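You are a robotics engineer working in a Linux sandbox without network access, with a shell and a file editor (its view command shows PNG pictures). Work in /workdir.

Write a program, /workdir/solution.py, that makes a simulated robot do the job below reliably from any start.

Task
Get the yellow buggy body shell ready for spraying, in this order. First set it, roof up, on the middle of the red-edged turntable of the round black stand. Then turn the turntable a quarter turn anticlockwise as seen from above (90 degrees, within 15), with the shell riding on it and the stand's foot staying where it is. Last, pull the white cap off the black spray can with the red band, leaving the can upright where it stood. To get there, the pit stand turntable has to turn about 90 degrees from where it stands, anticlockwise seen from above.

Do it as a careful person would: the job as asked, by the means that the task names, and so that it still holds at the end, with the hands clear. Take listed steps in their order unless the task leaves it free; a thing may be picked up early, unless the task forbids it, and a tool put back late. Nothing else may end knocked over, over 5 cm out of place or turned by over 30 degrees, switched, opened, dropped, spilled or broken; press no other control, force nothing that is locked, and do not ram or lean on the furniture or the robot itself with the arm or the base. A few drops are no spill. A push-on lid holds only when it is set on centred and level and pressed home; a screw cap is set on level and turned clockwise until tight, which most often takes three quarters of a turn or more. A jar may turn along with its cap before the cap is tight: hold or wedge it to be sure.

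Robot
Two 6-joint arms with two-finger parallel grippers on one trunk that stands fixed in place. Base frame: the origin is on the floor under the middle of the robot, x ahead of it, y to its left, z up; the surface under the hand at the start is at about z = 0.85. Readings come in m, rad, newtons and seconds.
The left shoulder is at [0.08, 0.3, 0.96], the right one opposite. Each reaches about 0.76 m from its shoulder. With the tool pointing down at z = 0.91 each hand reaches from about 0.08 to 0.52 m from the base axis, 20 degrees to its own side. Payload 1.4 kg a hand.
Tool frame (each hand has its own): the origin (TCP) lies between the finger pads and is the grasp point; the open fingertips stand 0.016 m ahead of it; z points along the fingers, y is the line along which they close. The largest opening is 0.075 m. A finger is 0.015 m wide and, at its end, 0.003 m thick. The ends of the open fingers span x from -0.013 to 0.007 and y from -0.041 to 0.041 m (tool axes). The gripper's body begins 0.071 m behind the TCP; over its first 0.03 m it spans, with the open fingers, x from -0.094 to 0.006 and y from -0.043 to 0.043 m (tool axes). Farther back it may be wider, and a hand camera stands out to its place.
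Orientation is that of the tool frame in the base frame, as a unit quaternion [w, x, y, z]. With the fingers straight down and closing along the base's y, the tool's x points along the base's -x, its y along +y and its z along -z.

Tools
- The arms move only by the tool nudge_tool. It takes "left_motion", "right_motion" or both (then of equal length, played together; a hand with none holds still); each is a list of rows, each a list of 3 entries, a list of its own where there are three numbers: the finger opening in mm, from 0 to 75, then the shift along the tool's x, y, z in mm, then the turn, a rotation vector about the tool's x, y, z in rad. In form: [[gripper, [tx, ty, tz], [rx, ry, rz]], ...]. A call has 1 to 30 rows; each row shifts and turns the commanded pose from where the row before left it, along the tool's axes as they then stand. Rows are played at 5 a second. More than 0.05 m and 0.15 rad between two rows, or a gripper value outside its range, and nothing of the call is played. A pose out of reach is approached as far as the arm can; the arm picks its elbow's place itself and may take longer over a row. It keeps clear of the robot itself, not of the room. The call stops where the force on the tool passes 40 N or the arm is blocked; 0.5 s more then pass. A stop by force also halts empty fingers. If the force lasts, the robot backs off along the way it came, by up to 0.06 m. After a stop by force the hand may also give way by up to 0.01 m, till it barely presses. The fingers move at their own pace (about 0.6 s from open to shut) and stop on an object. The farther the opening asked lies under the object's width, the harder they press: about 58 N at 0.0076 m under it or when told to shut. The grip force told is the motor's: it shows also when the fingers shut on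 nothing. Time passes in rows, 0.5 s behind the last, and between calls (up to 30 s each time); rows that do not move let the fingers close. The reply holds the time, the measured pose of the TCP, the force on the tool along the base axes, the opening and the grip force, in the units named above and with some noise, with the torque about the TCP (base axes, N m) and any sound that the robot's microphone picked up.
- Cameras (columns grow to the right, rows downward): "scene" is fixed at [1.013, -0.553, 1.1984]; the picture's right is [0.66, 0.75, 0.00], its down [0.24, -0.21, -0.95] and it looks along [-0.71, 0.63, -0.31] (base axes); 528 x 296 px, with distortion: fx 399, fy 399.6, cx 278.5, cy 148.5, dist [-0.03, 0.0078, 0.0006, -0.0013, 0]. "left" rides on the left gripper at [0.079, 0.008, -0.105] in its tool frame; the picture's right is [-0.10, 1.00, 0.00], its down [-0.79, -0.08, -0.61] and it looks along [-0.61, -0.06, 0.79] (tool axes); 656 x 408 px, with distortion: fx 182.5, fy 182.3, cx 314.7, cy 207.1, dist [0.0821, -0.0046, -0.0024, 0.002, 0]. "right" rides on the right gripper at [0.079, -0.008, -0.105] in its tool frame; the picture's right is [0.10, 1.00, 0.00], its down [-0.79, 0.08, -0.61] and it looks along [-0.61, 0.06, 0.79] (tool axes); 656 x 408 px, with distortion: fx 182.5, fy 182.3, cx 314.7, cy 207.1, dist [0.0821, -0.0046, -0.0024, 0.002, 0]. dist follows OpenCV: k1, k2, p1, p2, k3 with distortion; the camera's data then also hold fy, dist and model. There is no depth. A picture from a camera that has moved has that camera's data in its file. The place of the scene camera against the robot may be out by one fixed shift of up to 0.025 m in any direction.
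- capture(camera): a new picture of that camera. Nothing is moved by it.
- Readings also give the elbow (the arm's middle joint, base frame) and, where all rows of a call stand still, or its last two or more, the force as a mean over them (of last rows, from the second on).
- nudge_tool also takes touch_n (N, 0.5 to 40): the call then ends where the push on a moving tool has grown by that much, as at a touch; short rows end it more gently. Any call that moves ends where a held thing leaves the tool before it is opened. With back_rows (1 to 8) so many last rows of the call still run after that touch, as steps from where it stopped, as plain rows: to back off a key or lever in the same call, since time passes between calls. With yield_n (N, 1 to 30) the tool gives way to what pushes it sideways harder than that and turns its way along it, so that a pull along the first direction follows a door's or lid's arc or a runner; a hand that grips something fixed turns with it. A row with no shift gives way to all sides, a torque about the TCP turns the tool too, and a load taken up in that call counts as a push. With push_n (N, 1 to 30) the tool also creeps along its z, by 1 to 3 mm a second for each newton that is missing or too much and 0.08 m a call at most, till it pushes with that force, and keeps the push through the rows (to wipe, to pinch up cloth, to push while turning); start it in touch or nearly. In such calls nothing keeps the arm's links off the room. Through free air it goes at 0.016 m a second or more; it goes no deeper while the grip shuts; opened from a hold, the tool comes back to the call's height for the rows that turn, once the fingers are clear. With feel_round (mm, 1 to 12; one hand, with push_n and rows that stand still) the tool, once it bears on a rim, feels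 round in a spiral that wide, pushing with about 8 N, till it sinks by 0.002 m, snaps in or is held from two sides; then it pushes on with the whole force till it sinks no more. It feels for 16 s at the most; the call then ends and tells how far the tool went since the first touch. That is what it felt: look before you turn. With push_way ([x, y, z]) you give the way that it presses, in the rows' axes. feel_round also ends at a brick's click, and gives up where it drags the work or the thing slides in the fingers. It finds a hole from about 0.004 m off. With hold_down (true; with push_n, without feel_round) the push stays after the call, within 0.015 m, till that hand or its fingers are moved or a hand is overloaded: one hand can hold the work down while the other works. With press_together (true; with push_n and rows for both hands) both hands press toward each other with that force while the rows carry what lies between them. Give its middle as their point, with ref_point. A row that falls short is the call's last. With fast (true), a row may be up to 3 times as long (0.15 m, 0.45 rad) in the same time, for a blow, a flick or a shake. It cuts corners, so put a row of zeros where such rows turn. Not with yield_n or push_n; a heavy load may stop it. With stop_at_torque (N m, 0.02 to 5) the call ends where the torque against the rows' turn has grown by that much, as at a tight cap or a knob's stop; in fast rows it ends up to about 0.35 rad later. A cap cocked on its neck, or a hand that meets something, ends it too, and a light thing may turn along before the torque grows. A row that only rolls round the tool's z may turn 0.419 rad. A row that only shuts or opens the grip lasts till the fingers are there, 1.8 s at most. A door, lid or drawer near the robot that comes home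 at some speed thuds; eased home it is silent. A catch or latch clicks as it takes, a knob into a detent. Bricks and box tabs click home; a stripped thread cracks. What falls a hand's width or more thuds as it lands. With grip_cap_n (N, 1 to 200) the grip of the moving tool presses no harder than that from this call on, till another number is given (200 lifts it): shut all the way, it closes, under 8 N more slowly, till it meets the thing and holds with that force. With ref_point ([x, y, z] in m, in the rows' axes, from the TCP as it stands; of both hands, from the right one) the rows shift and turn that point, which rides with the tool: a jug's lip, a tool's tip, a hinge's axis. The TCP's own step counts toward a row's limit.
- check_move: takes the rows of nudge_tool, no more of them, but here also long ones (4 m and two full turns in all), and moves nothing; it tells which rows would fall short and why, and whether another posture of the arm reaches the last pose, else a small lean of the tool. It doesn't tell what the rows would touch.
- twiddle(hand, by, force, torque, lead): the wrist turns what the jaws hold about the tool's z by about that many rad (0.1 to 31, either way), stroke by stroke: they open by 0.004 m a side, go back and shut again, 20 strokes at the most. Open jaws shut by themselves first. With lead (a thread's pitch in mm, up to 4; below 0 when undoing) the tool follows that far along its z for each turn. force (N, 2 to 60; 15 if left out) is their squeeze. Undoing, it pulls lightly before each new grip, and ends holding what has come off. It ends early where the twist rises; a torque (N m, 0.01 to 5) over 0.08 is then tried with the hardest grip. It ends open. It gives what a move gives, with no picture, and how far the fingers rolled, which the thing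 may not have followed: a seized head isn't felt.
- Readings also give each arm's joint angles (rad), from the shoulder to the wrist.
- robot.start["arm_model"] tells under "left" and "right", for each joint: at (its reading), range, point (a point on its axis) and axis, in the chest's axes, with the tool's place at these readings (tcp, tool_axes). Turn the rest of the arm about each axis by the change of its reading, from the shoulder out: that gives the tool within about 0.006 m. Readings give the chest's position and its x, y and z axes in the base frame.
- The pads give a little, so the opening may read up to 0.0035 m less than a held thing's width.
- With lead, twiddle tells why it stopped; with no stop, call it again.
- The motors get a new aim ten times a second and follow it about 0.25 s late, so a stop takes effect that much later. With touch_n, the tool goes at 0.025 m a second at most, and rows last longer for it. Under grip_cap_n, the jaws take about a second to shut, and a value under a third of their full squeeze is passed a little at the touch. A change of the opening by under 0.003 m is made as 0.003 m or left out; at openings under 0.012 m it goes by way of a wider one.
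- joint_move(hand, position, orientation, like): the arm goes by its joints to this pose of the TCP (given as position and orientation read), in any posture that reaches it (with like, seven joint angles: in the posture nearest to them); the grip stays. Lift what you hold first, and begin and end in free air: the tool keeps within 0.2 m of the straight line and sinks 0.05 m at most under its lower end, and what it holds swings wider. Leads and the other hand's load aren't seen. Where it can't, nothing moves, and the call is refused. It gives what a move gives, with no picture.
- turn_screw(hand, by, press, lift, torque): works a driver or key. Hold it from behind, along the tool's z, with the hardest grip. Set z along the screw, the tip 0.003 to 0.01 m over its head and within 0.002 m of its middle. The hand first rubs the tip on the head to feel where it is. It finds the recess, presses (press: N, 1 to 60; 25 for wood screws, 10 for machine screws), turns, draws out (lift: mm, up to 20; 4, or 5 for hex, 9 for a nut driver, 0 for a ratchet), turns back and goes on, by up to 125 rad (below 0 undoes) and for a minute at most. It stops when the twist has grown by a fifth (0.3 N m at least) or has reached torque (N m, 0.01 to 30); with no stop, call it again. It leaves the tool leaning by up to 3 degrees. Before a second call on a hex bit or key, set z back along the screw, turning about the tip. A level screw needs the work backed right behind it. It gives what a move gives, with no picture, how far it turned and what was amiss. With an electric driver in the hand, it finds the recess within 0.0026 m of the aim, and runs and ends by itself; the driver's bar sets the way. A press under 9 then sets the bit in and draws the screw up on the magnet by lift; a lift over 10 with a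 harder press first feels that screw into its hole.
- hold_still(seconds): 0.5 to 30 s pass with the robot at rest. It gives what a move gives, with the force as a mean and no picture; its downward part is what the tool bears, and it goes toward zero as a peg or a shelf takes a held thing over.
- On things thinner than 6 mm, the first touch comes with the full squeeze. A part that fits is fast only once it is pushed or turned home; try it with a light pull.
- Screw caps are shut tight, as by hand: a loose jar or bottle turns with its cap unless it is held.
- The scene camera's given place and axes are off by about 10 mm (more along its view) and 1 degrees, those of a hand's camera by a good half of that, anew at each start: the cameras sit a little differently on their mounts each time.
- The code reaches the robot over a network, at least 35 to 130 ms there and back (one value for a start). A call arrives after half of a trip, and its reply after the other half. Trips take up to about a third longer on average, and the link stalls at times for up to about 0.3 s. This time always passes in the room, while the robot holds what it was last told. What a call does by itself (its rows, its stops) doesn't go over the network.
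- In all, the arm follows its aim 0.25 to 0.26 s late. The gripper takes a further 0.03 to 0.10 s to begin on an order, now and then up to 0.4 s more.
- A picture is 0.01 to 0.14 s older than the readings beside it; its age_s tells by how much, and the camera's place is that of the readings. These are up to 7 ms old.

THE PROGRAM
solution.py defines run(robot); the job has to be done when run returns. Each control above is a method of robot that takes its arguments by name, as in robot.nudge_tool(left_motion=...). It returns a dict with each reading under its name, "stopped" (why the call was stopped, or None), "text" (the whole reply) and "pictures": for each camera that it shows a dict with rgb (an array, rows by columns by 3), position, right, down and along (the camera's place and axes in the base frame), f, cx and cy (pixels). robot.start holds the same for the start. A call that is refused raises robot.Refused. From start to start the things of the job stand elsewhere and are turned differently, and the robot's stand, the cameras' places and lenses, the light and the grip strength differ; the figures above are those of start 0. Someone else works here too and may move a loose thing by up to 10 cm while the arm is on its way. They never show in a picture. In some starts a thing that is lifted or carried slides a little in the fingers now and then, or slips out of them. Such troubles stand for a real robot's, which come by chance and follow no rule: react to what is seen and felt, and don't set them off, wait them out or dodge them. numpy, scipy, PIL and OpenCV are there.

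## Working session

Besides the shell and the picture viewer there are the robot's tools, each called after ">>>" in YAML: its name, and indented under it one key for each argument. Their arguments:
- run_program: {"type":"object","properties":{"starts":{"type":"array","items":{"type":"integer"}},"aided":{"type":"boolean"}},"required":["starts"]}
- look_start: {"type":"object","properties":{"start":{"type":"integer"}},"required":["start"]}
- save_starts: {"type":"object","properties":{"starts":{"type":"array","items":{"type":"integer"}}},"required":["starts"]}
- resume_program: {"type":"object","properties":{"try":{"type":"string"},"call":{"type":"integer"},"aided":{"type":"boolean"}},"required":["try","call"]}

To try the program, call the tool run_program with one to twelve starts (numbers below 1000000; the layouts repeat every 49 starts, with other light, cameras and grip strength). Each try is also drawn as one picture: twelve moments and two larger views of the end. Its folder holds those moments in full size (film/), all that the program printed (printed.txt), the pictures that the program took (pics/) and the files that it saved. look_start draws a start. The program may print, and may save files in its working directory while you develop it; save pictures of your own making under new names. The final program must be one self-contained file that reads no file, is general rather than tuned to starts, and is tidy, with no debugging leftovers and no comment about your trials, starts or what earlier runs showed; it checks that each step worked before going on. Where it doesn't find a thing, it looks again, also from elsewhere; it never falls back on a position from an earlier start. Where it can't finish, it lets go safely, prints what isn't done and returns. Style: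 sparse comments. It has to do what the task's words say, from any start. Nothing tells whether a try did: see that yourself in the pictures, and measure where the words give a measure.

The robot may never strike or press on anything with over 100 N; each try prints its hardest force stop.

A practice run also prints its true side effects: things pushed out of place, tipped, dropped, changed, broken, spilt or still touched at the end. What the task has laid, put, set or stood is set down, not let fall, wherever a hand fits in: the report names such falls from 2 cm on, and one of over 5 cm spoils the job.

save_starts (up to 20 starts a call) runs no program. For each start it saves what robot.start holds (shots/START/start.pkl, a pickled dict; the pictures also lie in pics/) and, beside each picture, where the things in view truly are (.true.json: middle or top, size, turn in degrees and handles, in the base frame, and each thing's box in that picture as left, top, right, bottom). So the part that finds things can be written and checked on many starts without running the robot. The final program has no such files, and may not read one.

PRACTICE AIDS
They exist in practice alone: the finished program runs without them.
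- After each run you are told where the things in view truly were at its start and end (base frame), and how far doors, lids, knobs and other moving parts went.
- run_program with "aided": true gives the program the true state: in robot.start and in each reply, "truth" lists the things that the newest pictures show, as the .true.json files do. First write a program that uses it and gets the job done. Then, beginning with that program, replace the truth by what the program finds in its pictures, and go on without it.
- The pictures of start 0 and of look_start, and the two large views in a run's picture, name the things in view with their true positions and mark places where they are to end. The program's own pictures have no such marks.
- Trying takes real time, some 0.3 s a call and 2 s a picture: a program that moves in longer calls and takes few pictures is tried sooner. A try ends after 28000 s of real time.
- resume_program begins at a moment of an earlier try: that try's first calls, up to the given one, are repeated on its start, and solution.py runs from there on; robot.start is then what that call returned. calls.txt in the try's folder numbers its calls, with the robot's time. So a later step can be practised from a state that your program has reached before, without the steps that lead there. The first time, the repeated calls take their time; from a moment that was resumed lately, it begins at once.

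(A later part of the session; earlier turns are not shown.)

```bash
cd /workdir && sed -n 270,296p dev/job.py && cat dev/arm.py dev/bench.py dev/dbg.py
```

```text
        self.travel(arm, arm.reaching(raised(D @ inv(held), 0.025)))
        self.look(arm)
        G = self.line_up(D)
        arm.settle(arm.reaching(raised(G, 0.007)), within=0.001)
        say('above', (1000 * (arm.pose() - G)[:3, 3]).round(1))
        G = arm.reaching(raised(G, -0.002))
        self.check(arm.push_on(G, step=0.003))
        arm.settle(G, within=0.002, tries=1)
        say('down2', (1000 * (arm.pose() - G)[:3, 3]).round(1))
        self.release_shell()
        self.park(self.left)

    def line_up(self, D):
        """Brings the held shell over its place D while the left hand watches from the side; gives the pose that sets it down."""
        arm, P = self.right, self.things["stand"]
        _, held, home = self.loads["right"]
        for _ in range(3):
            arm.settle(arm.reaching(raised(D @ inv(held), 0.015)), tries=2)
            sight, S = self.look(self.left), arm.pose() @ held
            sight.cover(hand_parts(arm.opening()), arm.pose())
            F, share = track_shell(sight, S, sigma=(0.01, 0.01, 0.003, 0.05, 0.05, 0.05))
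            sight.cover(HULL + WING, F)
            Q, counts = fit_stand(sight, P)
            dbg_watch(self, S, F, Q, share, counts)
            if arm.opening() < 0.025 or share < 0.35:
                raise Failed("the shell is not seen in the hand")
            if counts[:, 0].sum() < max(10, 0.4 * counts[:, 1].sum()):
class Failed(Exception):
    pass


def read_pose(reply, side):
    w, x, y, z = reply[side + "_orientation"]
    return frame(Rotation.from_quat([x, y, z, w]).as_matrix(), reply[side + "_position"])


def between(A, B, u):
    return frame(A[:3, :3] @ rot(u * rotvec(A[:3, :3].T @ B[:3, :3])), A[:3, 3] + u * (B[:3, 3] - A[:3, 3]))


def apart(A, B):
    return np.linalg.norm(A[:3, 3] - B[:3, 3]), np.linalg.norm(rotvec(A[:3, :3].T @ B[:3, :3]))


def spaced(A, B, step, turn):
    d, a = apart(A, B)
    n = max(1, int(np.ceil(max(d / step, a / turn) - 1e-6)))
    return [between(A, B, i / n) for i in range(1, n + 1)]


def aim(p, tilt, heading):
    """Tool pose at p, leaning outward from straight down by tilt toward heading."""
    s, c = np.sin(tilt), np.cos(tilt)
    return frame(rotz(heading) @ np.array([[-c, 0, s], [0, 1, 0], [-s, 0, -c]]), p)


def tilt_of(T):
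    return np.arccos(-T[2, 2])


def heading_of(T):
    return np.arctan2(-T[0, 1], T[1, 1])


def backed(T, distance):
    return shifted(T, -distance * T[:3, 2])


def raised(T, height):
    return shifted(T, height * UP)


# How far the joints' readings and the arm's height may be out; and the height and turn that the mat shows.
READING_SPREAD = np.r_[np.radians([0.8, 0.6, 0.01, 0.3, 2.0, 1.5, 3.4]), 0.002]
LEVEL_SPREAD = np.r_[0.0016, np.radians([0.3, 0.3, 0.3])]


class Arm:
    """One arm. Its poses are true ones: the readings, put right by what its camera has seen of the mat."""

    def __init__(self, robot, side, latest):
        self.robot, self.side, self.latest, self.other = robot, side, latest, None
        start = robot.start
        self.kin = Kinematics(start["arm_model"][side], frame(np.array(start["chest axes"]).T, start["chest position"]))
        self.command = self.reading()
        self.grip = min(75.0, 1000 * self.opening() + 1)
        self.offsets, self.shift = np.zeros(7), np.zeros(3)
        self.clues, self.spread = [], np.diag(READING_SPREAD ** 2)
        self.lens = View(start["pictures"][side])
        self.given_mount = inv(self.reading()) @ self.lens.pose
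        self.shots, self.fell_short = [], False
        self.dbg_miss = np.zeros(4)
        self.sight(self.lens)

    def reading(self):
        return read_pose(self.latest, self.side)

    def opening(self):
        return self.latest[self.side + "_opening"]

    def force(self):
        return np.array(self.latest[self.side + "_force"])

    def pose(self):
        return shifted(self.kin.turned(self.reading(), self.offsets), self.shift)

    def as_read(self, T):
        return self.kin.turned(shifted(T, -self.shift), -self.offsets)

    def joints(self, T):
        return self.kin.solve(shifted(T, -self.shift))[0]

    def room(self, T):
        return self.kin.solve(shifted(T, -self.shift), self.offsets)[1]

    def reaching(self, T, most=0.15):
        """The pose T, leaning outward by as much more as it takes to reach it."""
        leaning = (T @ frame(rot([0, -a, 0])) for a in np.arange(0, most + 0.001, 0.015))
        return next((U for U in leaning if self.room(U) > 0.1), T)

    def outward(self, p):
        return np.arctan2(*(p - self.kin.base)[1::-1])

    def balls(self, T, opening):
        return np.vstack([hand_balls(T, opening), arm_balls(self.kin.links(self.joints(T))[0] + self.shift)])

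    def hidden(self, opening):
        return cv2.dilate(paint(self.lens, hand_parts(opening), self.mount), np.ones((7, 7)))

    def sight(self, view, calibrate=True):
        if calibrate and len(self.shots) < 6:
            self.shots.append((view, self.opening()))
            self.mount = fit_mount(self.shots, self.given_mount)[0]
        camera, area = level(view, self.pose() @ self.mount)
        agrees = area > 0.006 and self.learn(camera, min(area / 0.02, 1))
        pose = self.pose() @ self.mount
        if agrees and area > 0.011:
            pose = frame(camera[:3, :3], [*pose[:2, 3], camera[2, 3]])
        self.dbg = (area, agrees)
        return Sight(view, pose, self.hidden(self.opening()), agrees and area > 0.011)

    def learn(self, camera, weight):
        """Fits the errors of the readings to this camera pose and to earlier ones; tells whether it agrees with them."""
        def miss(x):
            C = raised(self.kin.turned(self.reading(), x[:7]), x[7]) @ self.mount
            return weight * np.r_[camera[2, 3] - C[2, 3], rotvec(camera[:3, :3] @ C[:3, :3].T)] / LEVEL_SPREAD

        x, before = np.r_[self.offsets, self.shift[2]], self.pose()
        J = np.column_stack([(miss(x) - miss(x + 1e-5 * e)) / 1e-5 for e in np.eye(8)])
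        self.dbg_miss = miss(x) / weight * LEVEL_SPREAD
        surprise = miss(x) @ np.linalg.solve(J @ self.spread @ J.T + np.eye(4), miss(x))
        self.clues = self.clues[-14:] + [np.column_stack([J, miss(x) + J @ x])]
        clues = np.array(self.clues)
        for k in range(4):
            misfit = ((clues @ np.r_[x, -1]) ** 2).sum(1)
            misfit[-1] = misfit[-1] if k else surprise
            trust = 1 / (1 + misfit / 40) ** 2
            N = np.einsum("n,nai,naj->ij", trust * np.r_[np.ones(len(clues) - 1), 3], clues, clues)
            self.spread = np.linalg.inv(N[:8, :8] + np.diag(READING_SPREAD ** -2))
            x = self.spread @ N[:8, 8]
        self.offsets, self.shift[2] = x[:7], x[7]
        self.shift[:2] += (before - self.pose())[:2, 3]
        return trust[-1] > 0.4

    def look(self, calibrate=False):
        return self.sight(View(self.robot.capture(camera=self.side)["pictures"][self.side]), calibrate)

    def send(self, commands, step=0.02, turn=0.08, rest=0, **options):
        """Moves the commanded pose through these poses; gives the reason if the arm was stopped."""
        poses = [self.command]
        for T in commands:
            poses += spaced(poses[-1], T, step, turn)
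        steps = [inv(A) @ B for A, B in zip(poses, poses[1:])] + [np.eye(4)] * rest
        rows = [[float(self.grip), (1000 * D[:3, 3]).tolist(), rotvec(D[:3, :3]).tolist()] for D in steps]
        self.command = poses[-1]
        for i in range(0, len(rows), 30):
            self.latest.update(self.robot.nudge_tool(**{self.side + "_motion": rows[i:i + 30]}, **options))
            # A row that falls short ends the call, and the command stays where the arm could get to.
            short = re.search(r"out of reach.*?\(row (\d+):.*?short by ([\d.]+) m", self.latest["text"])
            self.fell_short = bool(short)
            if short:
                A, B = (poses[min(i + int(short[1]) - k, len(poses) - 1)] for k in (0, 1))
                self.command = between(A, B, min(float(short[2]) / max(apart(A, B)[0], 1e-4), 1))
            if self.latest["stopped"]:
                self.command, self.other.command = self.reading(), self.other.reading()
            if short or self.latest["stopped"]:
                break
        return self.latest["stopped"]

    def go(self, *path, **options):
        return self.send([self.as_read(T) for T in path], **options)

    def push_on(self, *path, **options):
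        """Like go, but keeps the lead that the command has over the hand, as soft joints need."""
        R = self.reading()
        lead_p, lead_R = self.command[:3, 3] - R[:3, 3], self.command[:3, :3] @ R[:3, :3].T
        lead_p *= 0.025 / max(np.linalg.norm(lead_p), 0.025)
        return self.send([frame(lead_R @ G[:3, :3], G[:3, 3] + lead_p) for G in map(self.as_read, path)], **options)

    def settle(self, T, within=0.0015, tries=4):
        for _ in range(tries):
            d, a = apart(self.pose(), T)
            if d < within and a < 0.02 or self.push_on(T, step=0.008) or self.fell_short:
                break
        return apart(self.pose(), T)[0]

    def bearing(self, R, force, lead):
        """The command that exerts this force at the read pose R, or as much of it as this lead gives."""
        return self.kin.bearing(R, force * min(1, lead / apart(R, self.kin.bearing(R, force))[0]))

    def fingers(self, width, rest=2, **options):
        self.grip = width
        self.send([], rest=rest, **options)
        return self.opening()
WALL_SPACE = 0.21
CAP_HEIGHT = CAP_Z[1] - CAP_Z[0]
WING_POINTS = np.array(list(product(np.linspace(-0.1035, -0.077, 5), np.linspace(-0.0435, 0.0435, 15), (0.026, 0.035, 0.043))))
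SHELL_TREE = cKDTree(np.vstack([SKIN.reshape(-1, 3), WING_POINTS]))
OUTLINES = {
    "shell": np.vstack([SKIN[0, ::3, ::24].reshape(-1, 3), SKIN[1, ::6, 12], WING_POINTS[WING_POINTS[:, 2] != 0.035][::3], *WING[1:]]),
    "stand": np.vstack([circle(FOOT_RADIUS, 0, 16)[0], rectangle(PLATE, PAD_Z, [-1, 0, 1])[0]]),
    "can": np.vstack([circle(CAN_RADIUS, z, 12)[0] for z in np.linspace(0, CAP_Z[1], 6)]),
    "cap": np.vstack([circle(CAN_RADIUS, z, 16)[0] for z in (0, CAP_HEIGHT)])}


def beyond(*overshoots):
    """Signed distance from a solid, given how far points lie beyond each of its bounds."""
    d = np.array(overshoots)
    return np.sqrt((np.maximum(d, 0) ** 2).sum(0)) + np.minimum(d.max(0), 0)


def from_post(P, radius, top):
    return beyond(np.hypot(P[..., 0], P[..., 1]) - radius, P[..., 2] - top)


def from_plate(P):
    return beyond(abs(P[..., 0]) - PLATE[0], abs(P[..., 1]) - PLATE[1], abs(P[..., 2] - PAD_Z + 0.005) - 0.005)


def from_foot(P):
    return np.minimum(from_post(P, FOOT_RADIUS, 0.012), from_post(P, 0.022, PLATE_Z[0]))


def from_shell(P):
    d = beyond(abs(P[:, 0]) - 0.104, abs(P[:, 1]) - 0.05, abs(P[:, 2] - 0.023) - 0.023)
    near = d < 0.045
    d[near] = SHELL_TREE.query(P[near])[0]
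    return d


SHAPES = {"shell": from_shell, "stand": lambda P: np.minimum(from_foot(P), from_plate(P)), "foot": from_foot,
          "can": partial(from_post, radius=CAN_RADIUS, top=CAP_Z[1]), "cap": partial(from_post, radius=CAN_RADIUS, top=CAP_HEIGHT)}


def outline(name, T):
    P = apply(T, OUTLINES[name])
    return np.column_stack([P, np.zeros(len(P))])


def ball_gap(A, B):
    return (cdist(A[:, :3], B[:, :3]) - A[:, 3:] - B[:, 3]).min()


class Bench:
    """What is known of the bench: the poses of the things on it and where its mat lies bare."""

    def __init__(self):
        self.things, self.eyes = {}, {}
        self.bare = np.zeros(CELLS.shape[:2], bool)
        self.left_end = 0.3

    def changed(self, **changes):
        """A bench like this one, with other poses for some things, or None to leave them out."""
        other = copy(self)
        other.things = {name: T for name, T in {**self.things, **changes}.items() if T is not None}
        return other

    def note(self, sight, keep=True):
        if sight.levelled:
            self.left_end = MAT_Y[sight.bare.any(0)].max(initial=self.left_end)
            self.bare |= keep & (sight.bare > 0)

    def footprint(self, name, margin, shadow=False):
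        """Cells of the mat under a thing, with a margin; and those that it hid from the last look at it."""
        P = apply(self.things[name], OUTLINES[name])
        if shadow:
            eye = self.eyes[name]
            P = np.vstack([P, P + (P - eye) * np.minimum((P[:, 2:] - TABLE) / np.maximum(eye[2] - P[:, 2:], 1e-3), 0.4)])
        mask = cv2.fillConvexPoly(np.zeros(self.bare.shape, np.uint8), cv2.convexHull(on_map(P).round().astype(np.int32)), 1)
        return cv2.distanceTransform(1 - mask, cv2.DIST_L2, 3) * CELL <= margin

    def free_depth(self, *lifted):
        """Gives a function for how deep points lie within free mat; the places of the lifted things count as free."""
        free = self.bare.copy()
        for name in lifted:
            free |= self.footprint(name, 0.016, shadow=name == "shell")
        for name in self.things.keys() - set(lifted):
            free &= ~self.footprint(name, 0)
        free = cv2.morphologyEx(free.astype(np.uint8), cv2.MORPH_CLOSE, np.ones((3, 3)))
        depth = cv2.distanceTransform(np.pad(free[1:-1, 1:-1], 1), cv2.DIST_L2, 3) * CELL
        return lambda P: sample(depth, on_map(P))

    def things_gap(self, balls, **changes):
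        """Least distance of the balls from the things."""
        return min([(SHAPES[name](apply(inv(T), balls[:, :3])) - balls[:, 3]).min()
                    for name, T in self.changed(**changes).things.items()], default=1.0)

    def gap(self, balls, **changes):
        """The same with the bench top and the wall beyond the bench's left end."""
        bounds = np.minimum(balls[:, 2] - TABLE, self.left_end + WALL_SPACE - balls[:, 1])
        return min((bounds - balls[:, 3]).min(), self.things_gap(balls, **changes))
import pickle, time
np.set_printoptions(precision=4, suppress=True, linewidth=200)
_LOG = open('log.txt', 'w')
_SIGHTS, _TRUTH, PUSHLOG, _LAST = [], {}, False, [None]
def say(*a):
    print(*a, file=_LOG); _LOG.flush()
def st(A, tag=''):
    say(tag, A.side, 't', A.latest['time_s'], 'p', A.pose()[:3, 3], 'lead', ((A.command[:3, 3] - A.reading()[:3, 3]) * 1000).round(1), 'F', A.force(), 'op', A.opening(), A.latest['stopped'] or '')
def _note_truth(r):
    for a in r.get('truth', []): _TRUTH[a['name']] = a
def _look(self, calibrate=False):
    r = self.robot.capture(camera=self.side); _note_truth(r)
    s = self.sight(View(r['pictures'][self.side]), calibrate)
    import re
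    _SIGHTS.append(dict(side=self.side, pose=s.pose, levelled=s.levelled, mount=self.mount, opening=self.opening(), reading=self.reading(), truth=dict(_TRUTH), t=self.latest['time_s']))
    pickle.dump(_SIGHTS, open('sights.pkl', 'wb')); _LOG.write(f'#{len(_SIGHTS) - 1} ')
    _LAST[0] = s
    return s
Arm.look = _look
def _tr(name):
    if name == 'shell' and 'buggy body shell' in _TRUTH:
        t = _TRUTH['buggy body shell']; return np.array(t['centre']), t['yaw'] - 90, t['tilt']
    if name == 'stand' and 'pit stand turntable' in _TRUTH:
        t = _TRUTH['pit stand turntable']; return np.array(t['centre']), t['now'], 0
    if name == 'can' and 'red spray paint can' in _TRUTH:
        t = _TRUTH['red spray paint can']; return np.array(t['centre']), 0, t['tilt']
def dbg_spot(job, name, T):
    t = _tr(name)
    if T is None: say('  spot', name, 'MISS')
    else: say('  spot', name, T[:3, 3].round(4), round(np.degrees(yaw(T)), 1), '' if t is None else f'| err {(1000 * (T[:2, 3] - t[0][:2])).round(1)} {np.degrees(wrap(yaw(T) - np.radians(t[1]))):.1f} tilt {t[2]}')
def _aided(job): return 'truth' in job.robot.start
def dbg_watch(job, S, F, Q, share, counts):
    P = job.things['stand']; D = inv(S) @ shifted(F, (P - Q)[:3, 3] * [1, 1, 0]); t, u = _tr('shell'), _tr('stand')
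    true = '' if t is None else f'| true {(1000 * (apply(inv(S), t[0] + (P[:3, 3] - u[0]) * [1, 1, 0]) - [0, 0, .022])).round(1)} tilt {t[2]} yaw {np.degrees(wrap(np.radians(t[1]) - yaw(S))):.1f}'
    say('  watch op', job.right.opening(), 'share', round(share, 2), counts.tolist(), 'stand', (1000 * (Q - P)[:2, 3]).round(1), 'miss', (1000 * D[:3, 3]).round(1), np.degrees(rotvec(D[:3, :3])).round(1), true)
def dbg_offset(job):
    a, b = _tr('shell'), _tr('stand')
    if a and b: say('TRUE OFFSET', (1000 * rotz(-np.radians(a[1])) @ (b[0] - a[0]))[:2].round(1), 'rel', round((a[1] - b[1]) % 180), 'tilt', a[2])
def dbg_push(job, arm, T):
    say('  push err', (1000 * (arm.pose() - T)[:3, 3]).round(1), 'F', arm.force(), 'finger at', np.degrees(np.arctan2(*(T - job.things['stand'])[1::-1, 3])).round(1))
    if _aided(job) and PUSHLOG: _note_truth(job.robot.capture(camera='scene')); say('      plate', _tr('stand')[:2])
def dbg_can(job):
    if _aided(job):
        _note_truth(job.robot.capture(camera='scene'))
        say('  truth', [(_TRUTH[n]['centre'], _TRUTH[n]['tilt']) for n in ('red spray paint can', 'lid') if n in _TRUTH])
_DUMPS = [0]
def dbg_dump(job):
    _DUMPS[0] += 1; say('DUMP', _DUMPS[0])
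    z = {a.side: {k: a.__dict__[k] for k in ('offsets', 'shift', 'clues', 'spread', 'mount', 'command')} for a in (job.left, job.right)}
    z.update(bench={k: job.bench.__dict__[k] for k in ('things', 'eyes', 'bare', 'left_end')}, latest={k: v for k, v in job.left.latest.items() if k != 'pictures'}, can_home=job.can_home)
    pickle.dump(z, open(f'dump_{_DUMPS[0]}.pkl', 'wb'))
_send = Arm.send
SENDLOG = False
def _logged_send(self, commands, *a, **k):
    r = _send(self, commands, *a, **k)
    notes = [l for l in self.latest['text'].split('\n') if not l.startswith(('time_s', 'left_', 'right_', 'chest', 'left joints', 'right joints', 'stops so far'))]
    lag = apart(self.command, self.reading())
    if notes or SENDLOG or lag[0] > 0.04: say('   SEND', self.side, self.latest['time_s'], 'lead', ((self.command - self.reading())[:3, 3] * 1000).round(1), round(lag[1], 3), '|', ' / '.join(notes)[:300])
    return r
Arm.send = _logged_send
```

```bash
cd /workdir && cat dev/things.py
```

```text
def colours(rgb):
    """How yellow and how red each pixel is, with the picture's colour cast taken out."""
    im = cv2.GaussianBlur(rgb.astype(np.float32), (0, 0), 0.5)
    light = im.mean(2)
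    plain = (light > 40) & (light < 220) & (np.ptp(im, axis=2) < 0.3 * light)
    if plain.sum() > 2000:
        im = im / np.median(im[plain] / light[plain, None], axis=0).astype(np.float32)
    r, g, b = im[..., 0], im[..., 1], im[..., 2]
    hue = (g - b) / np.maximum(r - b, 1)
    strength = (r - b) / (r + 15)
    yellow = np.clip(strength / 0.6, 0, 1) * np.clip((hue - 0.3) / 0.15, 0, 1) * np.clip((1.3 - hue) / 0.2, 0, 1)
    red = np.clip((r - np.maximum(g, b)) / (r + 15) / 0.5, 0, 1) * np.clip((0.42 - hue) / 0.15, 0, 1)
    return yellow.astype(np.float32), red.astype(np.float32)


class Sight:
    """A picture with the camera's best known pose, its colour maps and what the hand hides."""

    def __init__(self, view, pose, hidden=None, levelled=False):
        self.view, self.pose, self.levelled = view, pose, levelled
        self.yellow, self.red = colours(view.rgb)
        self.gray = np.log(view.rgb.astype(np.float32).mean(2) + 12)
        self.hidden = np.zeros(view.size[::-1], np.uint8) if hidden is None else hidden
        pale = cv2.GaussianBlur(view.rgb.astype(np.float32), (0, 0), 0.5).min(2)
        self.white = np.clip(pale / max(np.percentile(pale[self.hidden == 0], 80), 1) - 0.6, 0, 1).astype(np.float32)

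    @cached_property
    def bare(self):
        """Map of the cells where the mat's check shows."""
        shown = sample(self.hidden, self.project(CELLS)) == 0
        bare = weave(self.view, self.pose, CELLS, shown, 0.006)[1] > 0.8
        return cv2.morphologyEx(bare.astype(np.uint8), cv2.MORPH_OPEN, np.ones((7, 7)))

    def project(self, P):
        return self.view.project(P, self.pose)

    def cover(self, parts, T):
        self.hidden = self.hidden | cv2.dilate(paint(self.view, parts, inv(T) @ self.pose), np.ones((5, 5)))

    def shows(self, px, margin=3):
        return self.view.inside(px, margin) & (sample(self.hidden, px) == 0)

    def normals(self, P, outward):
        px = self.project(P)
        n = self.project(P + 0.001 * outward) - px
        return px, n / (np.linalg.norm(n, axis=-1, keepdims=True) + 1e-9)


# Shell, in mm: place along it (nose first), half width and height of the hull, the same of the spine and cabin.
SHELL = np.array([
    [103.5, 98, 80, 60, 45, 32, 15, 0, -20, -40, -55, -68, -76],
    [9.9, 13.9, 17.4, 23.5, 30.5, 39.5, 47.4, 49.1, 49.1, 48.4, 43.8, 35.2, 30.2],
    [3.3, 6.1, 8.2, 9.3, 11.5, 14.1, 19.1, 22.5, 21.3, 18.4, 17.0, 16.0, 16.1],
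    [4.8, 7.6, 11.5, 13.7, 16.3, 19.6, 22.3, 22.1, 22.2, 22.5, 21.5, 18.4, 16.4],
    [6.4, 8.4, 11.8, 14.5, 17.2, 22.5, 32.2, 41.6, 45.1, 39.9, 32.5, 26.8, 25.5]]).T / 1000
SIDE_WINDOW = np.array([[-32, 16.1, 41.5], [5.5, 14.5, 37.6], [9.4, 22.6, 26.8], [-28.2, 24.9, 26.9]]) / 1000
WINDSCREEN = np.array([[5.1, 11.2, 38.2], [5.1, -11.2, 38.2], [24.9, -15.6, 26.3], [24.9, 15.6, 26.3]]) / 1000
ROUNDEL = np.array([[10.9 * np.cos(a) - 17.2, 10.9 * np.sin(a), 42.9 - 0.7 * np.cos(a)] for a in np.arange(8) * np.pi / 4]) / 1000
WING_BLADE = np.array([[x, y, z + d] for x, z in ((-76.5, 27.8), (-102.6, 36.5)) for y in (-43.2, 43.2) for d in (-0.6, 0.6)]) / 1000
WING_END = np.array([[x, y, z] for x, span in ((-79.5, (25.2, 34.1)), (-103.5, (27.6, 43))) for y in (42, 43.2) for z in span]) / 1000
WING = [WING_BLADE, WING_END, WING_END * [1, -1, 1]]
WING_RIMS = np.vstack([np.linspace(P[i], P[i + k], 24) for P in WING for k in (1, 2, 4) for i in range(8) if not i & k])


def shell_skin():
    rows = np.arange(len(SHELL))
    fine = np.column_stack([np.interp(np.arange(4 * rows[-1] + 1) / 4, rows, c) for c in SHELL.T])
    a = np.linspace(0, np.pi, 25)
    return np.array([np.stack([fine[:, :1] + 0 * a, fine[:, 1 + 2 * k, None] * np.sign(np.cos(a)) * abs(np.cos(a)) ** e,
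                               fine[:, 2 + 2 * k, None] * abs(np.sin(a)) ** e], -1) for k, e in enumerate((0.574, 0.523))])


def shell_marks():
    """Points on the rims of windows and roundel, each with the rim's direction, its mark's middle and the way that it faces."""
    rims = []
    for mark in (SIDE_WINDOW, SIDE_WINDOW * [1, -1, 1], WINDSCREEN, ROUNDEL):
        facing = unit(np.cross(mark[2] - mark[0], mark[3] - mark[1]))
        places = [0.5] if mark is ROUNDEL else [0.25, 0.5, 0.75]
        for a, b in zip(mark, np.roll(mark, -1, 0)):
            rims += [[a + (b - a) * u, b - a, mark.mean(0), facing * np.sign(facing[2])] for u in places]
    return np.array(rims).transpose(1, 0, 2)


SKIN, MARKS = shell_skin(), shell_marks()
OPEN_TAIL = SKIN[:, -1].reshape(-1, 3)
HULL, COARSE_HULL = ([SKIN[k, i:i + stride + 1:4, ::thin].reshape(-1, 3) for k in (0, 1) for i in range(0, SKIN.shape[1] - 1, stride)]
                     for stride, thin in ((4, 1), (12, 3)))


def shell_overlap(sight, S, seen):
    """Share of agreement between the yellow patch and the shell's outline at pose S."""
    C = inv(S) @ sight.pose
    body = paint(sight.view, COARSE_HULL, C)[::2, ::2] > 0
    shown = paint(sight.view, WING + [OPEN_TAIL] * int(C[0, 3] < -0.09), C)[::2, ::2] + sight.hidden[::2, ::2] == 0
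    return (seen & body & shown).sum() / max((seen & (shown | ~body) | body & shown).sum(), 1)


def yellow_patches(sight):
    """Yellow patches, largest first, with the stripes and windows in them filled: each without and with its glare."""
    shown = sight.hidden == 0
    r, g, b = sight.view.rgb.astype(np.float32).transpose(2, 0, 1)
    strong = ((sight.yellow > 0.75) & shown & (g - b > 0.45 * (r - b))).astype(np.uint8)
    strong = cv2.morphologyEx(strong, cv2.MORPH_OPEN, np.ones((2, 2)))
    for bridge, least, spread in ((7, 0.55, 1), (7, 0.25, 6), (25, 0.35, 1)):
        _, labels, stats, _ = cv2.connectedComponentsWithStats(cv2.dilate(strong, np.ones((bridge, bridge))))
        for k in 1 + np.argsort(-stats[1:, cv2.CC_STAT_AREA])[:4]:
            size = max(3, int(0.16 * np.sqrt(stats[k, cv2.CC_STAT_AREA]))) | 1
            disc = cv2.getStructuringElement(cv2.MORPH_ELLIPSE, (size, size))
            patch = (cv2.dilate((labels == k).astype(np.uint8), disc, iterations=spread) > 0) & (sight.yellow > least) & shown
            patch = binary_fill_holes(cv2.morphologyEx(patch.astype(np.uint8), cv2.MORPH_CLOSE, disc))
            if patch.sum() > 120:
                yield patch & shown


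def silhouette(view, parts, P, C):
    """Those of the points P that lie on the outline of the parts, their pixels and outward normals, and the parts' mask."""
    mask = paint(view, parts, C, zoom=2)
    rims = cv2.findContours(mask, cv2.RETR_EXTERNAL, cv2.CHAIN_APPROX_NONE)[0]
    rim = np.concatenate([c[::8, 0] for c in rims] + [np.zeros((1, 2), int)])
    soft = cv2.GaussianBlur(mask.astype(np.float32), (0, 0), 3)
    n = -np.column_stack([g[rim[:, 1], rim[:, 0]] for g in np.gradient(soft)[::-1]])
    n /= np.linalg.norm(n, axis=1, keepdims=True) + 1e-9
    px = view.project(P, C)
    k = cKDTree(px).query((rim + 0.5) / 2 - 0.5, 5)[1]
    k = k[np.arange(len(k)), (px[k] * n[:, None]).sum(-1).argmax(1)]
    return P[k], px[k], n, cv2.dilate(mask[::2, ::2], np.ones((5, 5)))


def shell_edges(sight, S, span):
    """Points of the shell's hull, marks and wing at pose S, and where the picture has their edges."""
    view, C = sight.view, inv(S) @ sight.pose
    *hull, hull_mask = silhouette(view, HULL, SKIN.reshape(-1, 3), C)
    *wing, wing_mask = silhouette(view, WING, WING_RIMS, C)
    W, along, middle, facing = MARKS
    px, look = view.project(W, C), C[:3, 3] - W
    n = (view.project(W + 0.01 * along, C) - px)[:, ::-1] * [1, -1]
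    n *= np.sign(((view.project(middle, C) - px) * n).sum(1))[:, None] / (np.linalg.norm(n, axis=1, keepdims=True) + 1e-9)
    kinds = [(*hull, sight.yellow, 0.8, (hull[0][:, 0] > -0.07) & (sample(wing_mask, hull[1]) == 0)),
             (W, px, n, sight.yellow, 0.8, ((look * facing).sum(1) > 0.4 * np.linalg.norm(look, axis=1)) & (sample(wing_mask, px) == 0)),
             (*wing, sight.white, 0, (sample(hull_mask, wing[1]) == 0) | (C[0, 3] < -0.07))]
    found = []
    for P, px, n, image, bleed, use in kinds:
        use = use & sight.shows(px, 5)
        if use.any():
            d, height = find_edges(image, px[use], n[use], span, 1.0)
            found.append((P[use], px[use] + n[use] * (d[:, None] - bleed), n[use], np.clip(height / 0.5, 0, 1) ** 2))
    return [np.concatenate(a) for a in zip(*found)]


def fit_shell(sight, S, spans=(8, 5, 4, 3), sigma=(0.01, 0.01, 0.0015, 0.008, 0.008, 0.1)):
    """Refines a pose of the shell; also gives the share of its edges that the picture bears out."""
    x = np.zeros(6)
    for span in spans:
        edges = shell_edges(sight, nudge(S, x), span)
        if not edges:
            return S, 0.0
        P, goal, n, w = edges
        x, r = fit_step(lambda x: sight.project(apply(nudge(S, x), P)), x, goal, n, w / 2, sigma, 0.4 * span)
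    return nudge(S, x), ((abs(r) < 2) & (w > 0.2)).sum() / max(len(r), 30)


def track_shell(sight, S, **options):
    """The same where the pose at hand may be many pixels out."""
    return max((fit_shell(sight, S @ frame(p=[d, 0, 0]), (14, 9, 6, 4, 3), **options) for d in (-0.006, 0, 0.006)), key=lambda t: t[1])


def climb(score, x, steps, halvings):
    x, steps = np.array(x, float), np.array(steps, float)
    best = score(x)
    for _ in range(halvings):
        for _ in range(8):
            start = best
            for move in np.vstack([np.diag(steps), -np.diag(steps)]):
                s = score(x + move)
                if s > best:
                    best, x = s, x + move
            if best == start:
                break
        steps /= 2
    return best, x


def lying(x, z):
    return frame(rotz(x[2]), [x[0], x[1], z])


def find_shell(sight, z):
    """Score and pose of the shell lying roof up at height z (x toward its nose, origin under its middle); the pose may be None."""
    best = (1.2, None)
    for patch in yellow_patches(sight):
        c = np.median(sight.view.on_plane(np.argwhere(patch)[::5, ::-1], z + 0.018, sight.pose), axis=0)
        if best[0] > 1.6 or not (0.15 < c[0] < 0.9 and abs(c[1]) < 0.7):
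            continue
        score = lambda x: shell_overlap(sight, lying(x, z), patch[::2, ::2])
        starts = [[c[0], c[1], a] for a in np.arange(12) * np.pi / 6]
        for _, x in sorted((climb(score, x, [0.012, 0.012, 0.26], 1) for x in starts), key=lambda t: -t[0])[:4]:
            overlap, x = climb(score, x, [0.006, 0.006, 0.1], 3)
            if overlap > 0.55:
                S, share = fit_shell(sight, lying(x, z))
                if sight.shows(sight.project(apply(S, SKIN[0, :, ::24]))).mean() > 0.6:
                    best = max(best, (overlap + share, S), key=lambda t: t[0])
    return best


PLATE, PLATE_Z = np.array([0.055, 0.0385]), (0.0442, 0.0482)
PAD, PAD_Z = np.array([0.052, 0.035]), 0.052
FOOT_RADIUS, FOOT_Z = 0.062, 0.007
SIDES = np.array([[1, 0], [0, 1], [-1, 0], [0, -1]])


def rectangle(half, z, places=np.linspace(-0.9, 0.9, 9)):
    """Points round a level rectangle, their outward directions and the directions of its sides."""
    u = np.asarray(places)[None, :, None]
    run = SIDES[:, ::-1] * [-1, 1]
    lift = lambda a: np.column_stack([a.reshape(-1, 2), np.zeros(4 * u.size)])
    return lift((SIDES[:, None] + u * run[:, None]) * half) + UP * z, lift(SIDES[:, None] + 0 * u), lift(run[:, None] + 0 * u)


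def circle(radius, z, count=48):
    a = np.arange(count) * 2 * np.pi / count
    out = np.column_stack([np.cos(a), np.sin(a), 0 * a])
    return out * radius + UP * z, out, np.cross(UP, out)


def edge_set(sight, T, shape, toward=None):
    """Pixels of a model edge and its normals in the picture, signed by a direction of the model."""
    P, out, run = shape
    px, t = sight.normals(apply(T, P), run @ T[:3, :3].T)
    n = t[:, ::-1] * [1, -1]
    way = sight.normals(apply(T, P), (out if toward is None else toward + 0 * out) @ T[:3, :3].T)[1]
    return px, n * np.sign((n * way).sum(1))[:, None]


def facing(sight, T, shape):
    look = apply(inv(T), sight.pose[:3, 3]) - shape[0]
    return (look * shape[1]).sum(1) / np.linalg.norm(look[:, :2], axis=1)


def fit_edges(sight, T, features, sigma, spans):
    """Fits a model given as features(T, span) -> [(shape, toward, search, which points)]; tells which points hold."""
    x = np.zeros(6)
    for span in spans:
        found = []
        for k, (shape, toward, search, use) in enumerate(features(nudge(T, x), span)):
            px, n = edge_set(sight, nudge(T, x), shape, toward)
            use = use & sight.shows(px)
            if use.any():
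                d, clear = search(px[use], n[use], span)
                found.append((shape[0][use], px[use] + n[use] * d[:, None], n[use], np.clip(clear, 0, 1) ** 2, np.full(use.sum(), k)))
        if not found:
            return T, np.zeros(0, bool), np.zeros(0, int)
        P, goal, n, w, kind = (np.concatenate(a) for a in zip(*found))
        x, r = fit_step(lambda x: sight.project(apply(nudge(T, x), P)), x, goal, n, w / 2, sigma, 0.4 * span)
    return nudge(T, x), (abs(r) < 1.5) & (w > 0.15), kind


def fit_stand(sight, T, spans=(5, 4, 3, 3), turn=1e-4):
    """Refines the stand's place; counts the points borne out, and due, on its red edge and on its foot."""
    low, high, pad = rectangle(PLATE, PLATE_Z[0]), rectangle(PAD, PLATE_Z[1]), rectangle(PAD, PAD_Z)
    foot, crown = circle(FOOT_RADIUS, 0), circle(FOOT_RADIUS, FOOT_Z)
    red, dark = partial(find_edges, sight.red / 0.4), partial(find_edges, -sight.gray / 0.8)

    def features(T, span):
        near = facing(sight, T, low) > 0.15
        plate = paint(sight.view, [np.vstack([rectangle(PLATE + 0.006, z)[0] for z in (PLATE_Z[0], PAD_Z)])], inv(T) @ sight.pose)
        free = lambda shape: sample(plate, sight.project(apply(T, shape[0]))) == 0
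        return [(low, None, red, near), (high, UP, red, near), (foot, None, dark, (facing(sight, T, foot) > 0.1) & free(foot)),
                (crown, UP, dark, (facing(sight, T, crown) > 0.3) & free(crown)), (pad, None, dark, facing(sight, T, pad) < -0.15)]

    T, good, kind = fit_edges(sight, T, features, (0.01, 0.01, 0.001, 0.005, 0.005, turn), spans)
    return T, np.array([[good[m].sum(), m.sum()] for m in (kind < 2, kind == 2)])


def fit_plate(sight, T, turns=(-0.15, 0, 0.15)):
    """Refines the turn of the turntable by laying its red rim over the picture; also gives the match and the pixels it rests on."""
    around = sight.project(apply(T, np.vstack([circle(0.075, z, 24)[0] for z in (0.035, 0.06)])))
    (x0, y0), (x1, y1) = (np.clip(a, 0, sight.view.size).astype(int) for a in (around.min(0), around.max(0) + 1))
    shown = sight.hidden[y0:y1, x0:x1] == 0
    if shown.sum() < 50:
        return T, 0.0, 0.0
    r, g, b = sight.view.rgb[y0:y1, x0:x1].astype(np.float32).transpose(2, 0, 1)
    seen = np.maximum(np.minimum(r - g - np.median(r - g), r - b - np.median(r - b)), 0) * shown
    seen = np.minimum(seen, np.percentile(seen, 99))
    boxes = [np.vstack([rectangle(half, z, [1])[0] for z in span]) for half, span in ((PLATE, PLATE_Z), (PAD, (PLATE_Z[1], PAD_Z)))]

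    def rim(x):
        mask = np.zeros(4 * np.array(seen.shape), np.uint8)
        for box, value in zip(boxes, (255, 0)):
            px = sight.project(apply(shifted(T, x[:3]) @ frame(rotz(x[3])), box))
            cv2.fillConvexPoly(mask, cv2.convexHull(((px - [x0, y0] + 0.375) * 64).astype(np.int32)), value, shift=4)
        return cv2.GaussianBlur(cv2.resize(mask, seen.shape[::-1], interpolation=cv2.INTER_AREA) / np.float32(255), (0, 0), 0.7) * shown

    def score(x):
        drawn = rim(x)
        return (drawn * seen).sum() / np.sqrt((drawn ** 2).sum() * (seen ** 2).sum() + 1e-6) - ((x[:3] / [0.017, 0.017, 0.009]) ** 2).sum()

    match, x = max((climb(score, [0, 0, 0, a], [0.002, 0.002, 0.001, 0.08], 3) for a in turns), key=lambda t: t[0])
    return T @ frame(rotz(x[3])), match, rim(x).sum()


def plan_view(sight, image, z, x, y):
    X, Y = np.meshgrid(x, y, indexing="ij")
    return sample(image * (sight.hidden == 0), sight.project(np.dstack([X, Y, np.full_like(X, z)])))


def peaks(score, count, gap):
    score = score.copy()
    for _ in range(count):
        i, j = np.unravel_index(score.argmax(), score.shape)
        yield i, j
        score[max(0, i - gap):i + gap, max(0, j - gap):j + gap] = -np.inf


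def stand_score(sight, T, counts):
    def redness(shape, use=True):
        px = sight.project(apply(T, shape[0]))
        return sample(sight.red, px[sight.shows(px) & use]).sum() / max(np.sum(sight.shows(px) & use), 1)

    beyond = rectangle(PLATE, np.mean(PLATE_Z), [-1.3, -1.18, 1.18, 1.3])
    stray = redness(beyond, facing(sight, T, beyond) > 0.15) + sum(redness(rectangle(PAD * k, PAD_Z)) for k in (0.3, 0.55, 0.8))
    return (counts[:, 0] / np.maximum(counts[:, 1], [24, 14])).sum() - 1.5 * stray


def find_stand(sight):
    """Pose of the stand (x along its bare turntable, origin under its middle), or None."""
    res = 0.002
    x, y = np.arange(0.2, 0.9, res), np.arange(-0.45, 0.45, res)
    red = plan_view(sight, sight.red, TABLE + np.mean(PLATE_Z), x, y)
    X, Y = np.meshgrid(*[np.arange(-40, 41) * res] * 2, indexing="ij")
    angles = np.arange(24) * np.pi / 24
    maps = []
    for a in angles:
        out = np.maximum(abs(X * np.cos(a) + Y * np.sin(a)) - PLATE[0], abs(Y * np.cos(a) - X * np.sin(a)) - PLATE[1])
        ring, beside = abs(out) < 0.003, (abs(out) > 0.009) & (out < 0.018)
        maps.append(cv2.filter2D(red, -1, (ring / ring.sum() - 1.5 * beside / beside.sum()).astype(np.float32), borderType=cv2.BORDER_CONSTANT))
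    maps = np.array(maps)
    fits = []
    for i, j in peaks(maps.max(0), 10, 6):
        T = lying([x[i], y[j], angles[maps[:, i, j].argmax()]], TABLE)
        corner = np.sign(apply(inv(T), sight.pose[:3, 3])[:2])
        for guess in (T, T @ lying([*corner * (PLATE - PLATE[::-1]), np.pi / 2], 0)):
            fits.append(fit_stand(sight, guess, turn=0.1))
    best = (1.05, None)
    for T, _ in sorted(fits, key=lambda fit: -stand_score(sight, *fit))[:3]:
        T, match, _ = fit_plate(sight, T, np.add.outer([0, np.pi / 2], [-0.2, 0, 0.2]).ravel())
        T, counts = fit_stand(sight, T)
        if counts[1, 0] >= 8:
            best = max(best, (match + stand_score(sight, T, counts) / 2, T), key=lambda t: t[0])
    return best[1]


CAN_RADIUS, BODY_RADIUS = 0.033, 0.0323
BAND_Z, CAP_Z = (0.1335, 0.1442), (0.147, 0.199)


def can_side(sight, T, sign, low, high, count=8):
    """Points on one side of the can's outline between two heights."""
    eye, radius = apply(inv(T), sight.pose[:3, 3])[:2], CAN_RADIUS if low > CAP_Z[0] else BODY_RADIUS
    out = rotz(sign * np.arccos(min(radius / np.linalg.norm(eye), 0.99))) @ unit([*eye, 0])
    return out * radius + np.outer(np.linspace(low, high, count), UP), np.tile(out, (count, 1)), np.tile(UP, (count, 1))


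def fit_can(sight, T, lean=0.005, spans=(6, 4, 3), capped=True):
    """Refines the can's pose; also counts the points borne out: band and foot, then two sides each of band, body and cap."""
    band, foot = circle(BODY_RADIUS, BAND_Z[1]), circle(BODY_RADIUS, 0.0042)
    red, dark = partial(find_edges, sight.red / 0.4), partial(find_edges, -sight.gray / 1.2)
    line = partial(find_line, np.log(sight.view.rgb.astype(np.float32) + 20) / 0.5)
    beside = lambda px, n, span: red(px, n, min(span, 6))
    stretches = [(0.012, 0.045), (0.05, 0.085), (0.09, 0.125), (0.153, 0.19)][:3 + capped]
    middle, eye = frame(p=BAND_Z[0] * UP), apply(inv(T), sight.pose[:3, 3])
    fine = max(1.5, 0.5 / np.linalg.norm(eye[:2]) - 0.5)

    def features(M, span):
        T = M @ inv(middle)
        found = [(band, UP, red, facing(sight, T, band) > 0.25), (foot, None, dark, (facing(sight, T, foot) > 0.4) & (eye[2] > 0.06))]
        found += [(can_side(sight, T, s, BAND_Z[0] + 0.001, BAND_Z[1] - 0.002), None, beside, True) for s in (1, -1)]
        if span <= fine:  # a wider search would catch the edges of the label
            found += [(can_side(sight, T, s, *z), None, line, True) for z in stretches for s in (1, -1)]
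        return [((shape[0] - middle[:3, 3], *shape[1:]), *rest) for shape, *rest in found]

    M, good, kind = fit_edges(sight, T @ middle, features, (0.01, 0.01, 0.2 * lean + 0.001, lean, lean, 1e-4), (*spans, fine, 1.5))
    return M @ inv(middle), np.bincount(kind[good], minlength=12)


def track_can(sight, C, capped=True):
    """Pose of the can from close by, where glare may hide one side of its band; or None."""
    side = unit(np.cross(UP, C[:3, 3] - sight.pose[:3, 3]))
    fits = [fit_can(sight, shifted(C, d * side), 0.02, (14, 9, 6, 4, 3, 3), capped) for d in (0, -0.006, 0.006, -0.012, 0.012)]
    T, counts = max(fits, key=lambda fit: fit[1].sum() + min(fit[1][2::2].sum(), fit[1][3::2].sum()))
    return T if counts[0] >= 6 and min(counts[2::2].sum(), counts[3::2].sum()) >= 6 and counts.sum() >= 32 else None


def white_cap(sight, T):
    cap = circle(CAN_RADIUS, np.mean(CAP_Z))
    colour = np.median(sample(sight.view.rgb, sight.project(apply(T, cap[0][facing(sight, T, cap) > 0.5]))), axis=0)
    return colour.min() > max(50, 0.65 * colour.max())


def find_can(sight, capped=True):
    """Pose of the upright can (origin under its middle), or None."""
    x, y = np.arange(0.2, 0.85, 0.003), np.arange(-0.45, 0.5, 0.003)
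    C = np.dstack([*np.meshgrid(x, y, indexing="ij"), np.full((len(x), len(y)), TABLE)])
    to = (sight.pose[:3, 3] - C) * [1, 1, 0]
    far = np.linalg.norm(to, axis=-1, keepdims=True)
    to /= far + 1e-9
    side = np.cross(UP, to)
    red = sight.red * (sight.hidden == 0)
    at = lambda a, r, z: sample(red, sight.project(C + r * (np.cos(a) * to + np.sin(a) * side) + UP * z))
    score = sum(at(a, CAN_RADIUS, BAND_Z[1] - 0.003) + at(a, CAN_RADIUS, BAND_Z[0] + 0.003)
                - at(a, CAN_RADIUS, BAND_Z[1] + 0.006) - at(a, CAN_RADIUS, 0.1) for a in np.linspace(-1.1, 1.1, 5)) / 10
    score -= sum(at(s * 1.45, CAN_RADIUS + 0.005, np.mean(BAND_Z)) for s in (1, -1)) / 4
    score[far[..., 0] < 0.06] = 0
    for i, j in peaks(score, 6, 4):
        if score[i, j] > 0.3:
            T, counts = fit_can(sight, frame(p=C[i, j]), capped=capped)
            sides = min(np.maximum(counts[2:4], counts[10:12]).min(), counts[2:4].max())
            whole = sight.shows(sight.project(apply(T, circle(CAN_RADIUS + 0.002, BAND_Z[0])[0]))).all()
            behind = sight.view.on_plane(sight.project(apply(T, np.outer(np.linspace(0, 0.14, 15), UP))), TABLE, sight.pose)
            solid = sample(sight.bare, on_map(behind)).sum() < 2
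            outlined = counts[0] >= 8 and counts[1:].sum() >= 22 and (sides >= 3 or counts[4:10].sum() >= 40)
            if outlined and whole and solid and (not capped or white_cap(sight, T)):
                return T
    return None
```

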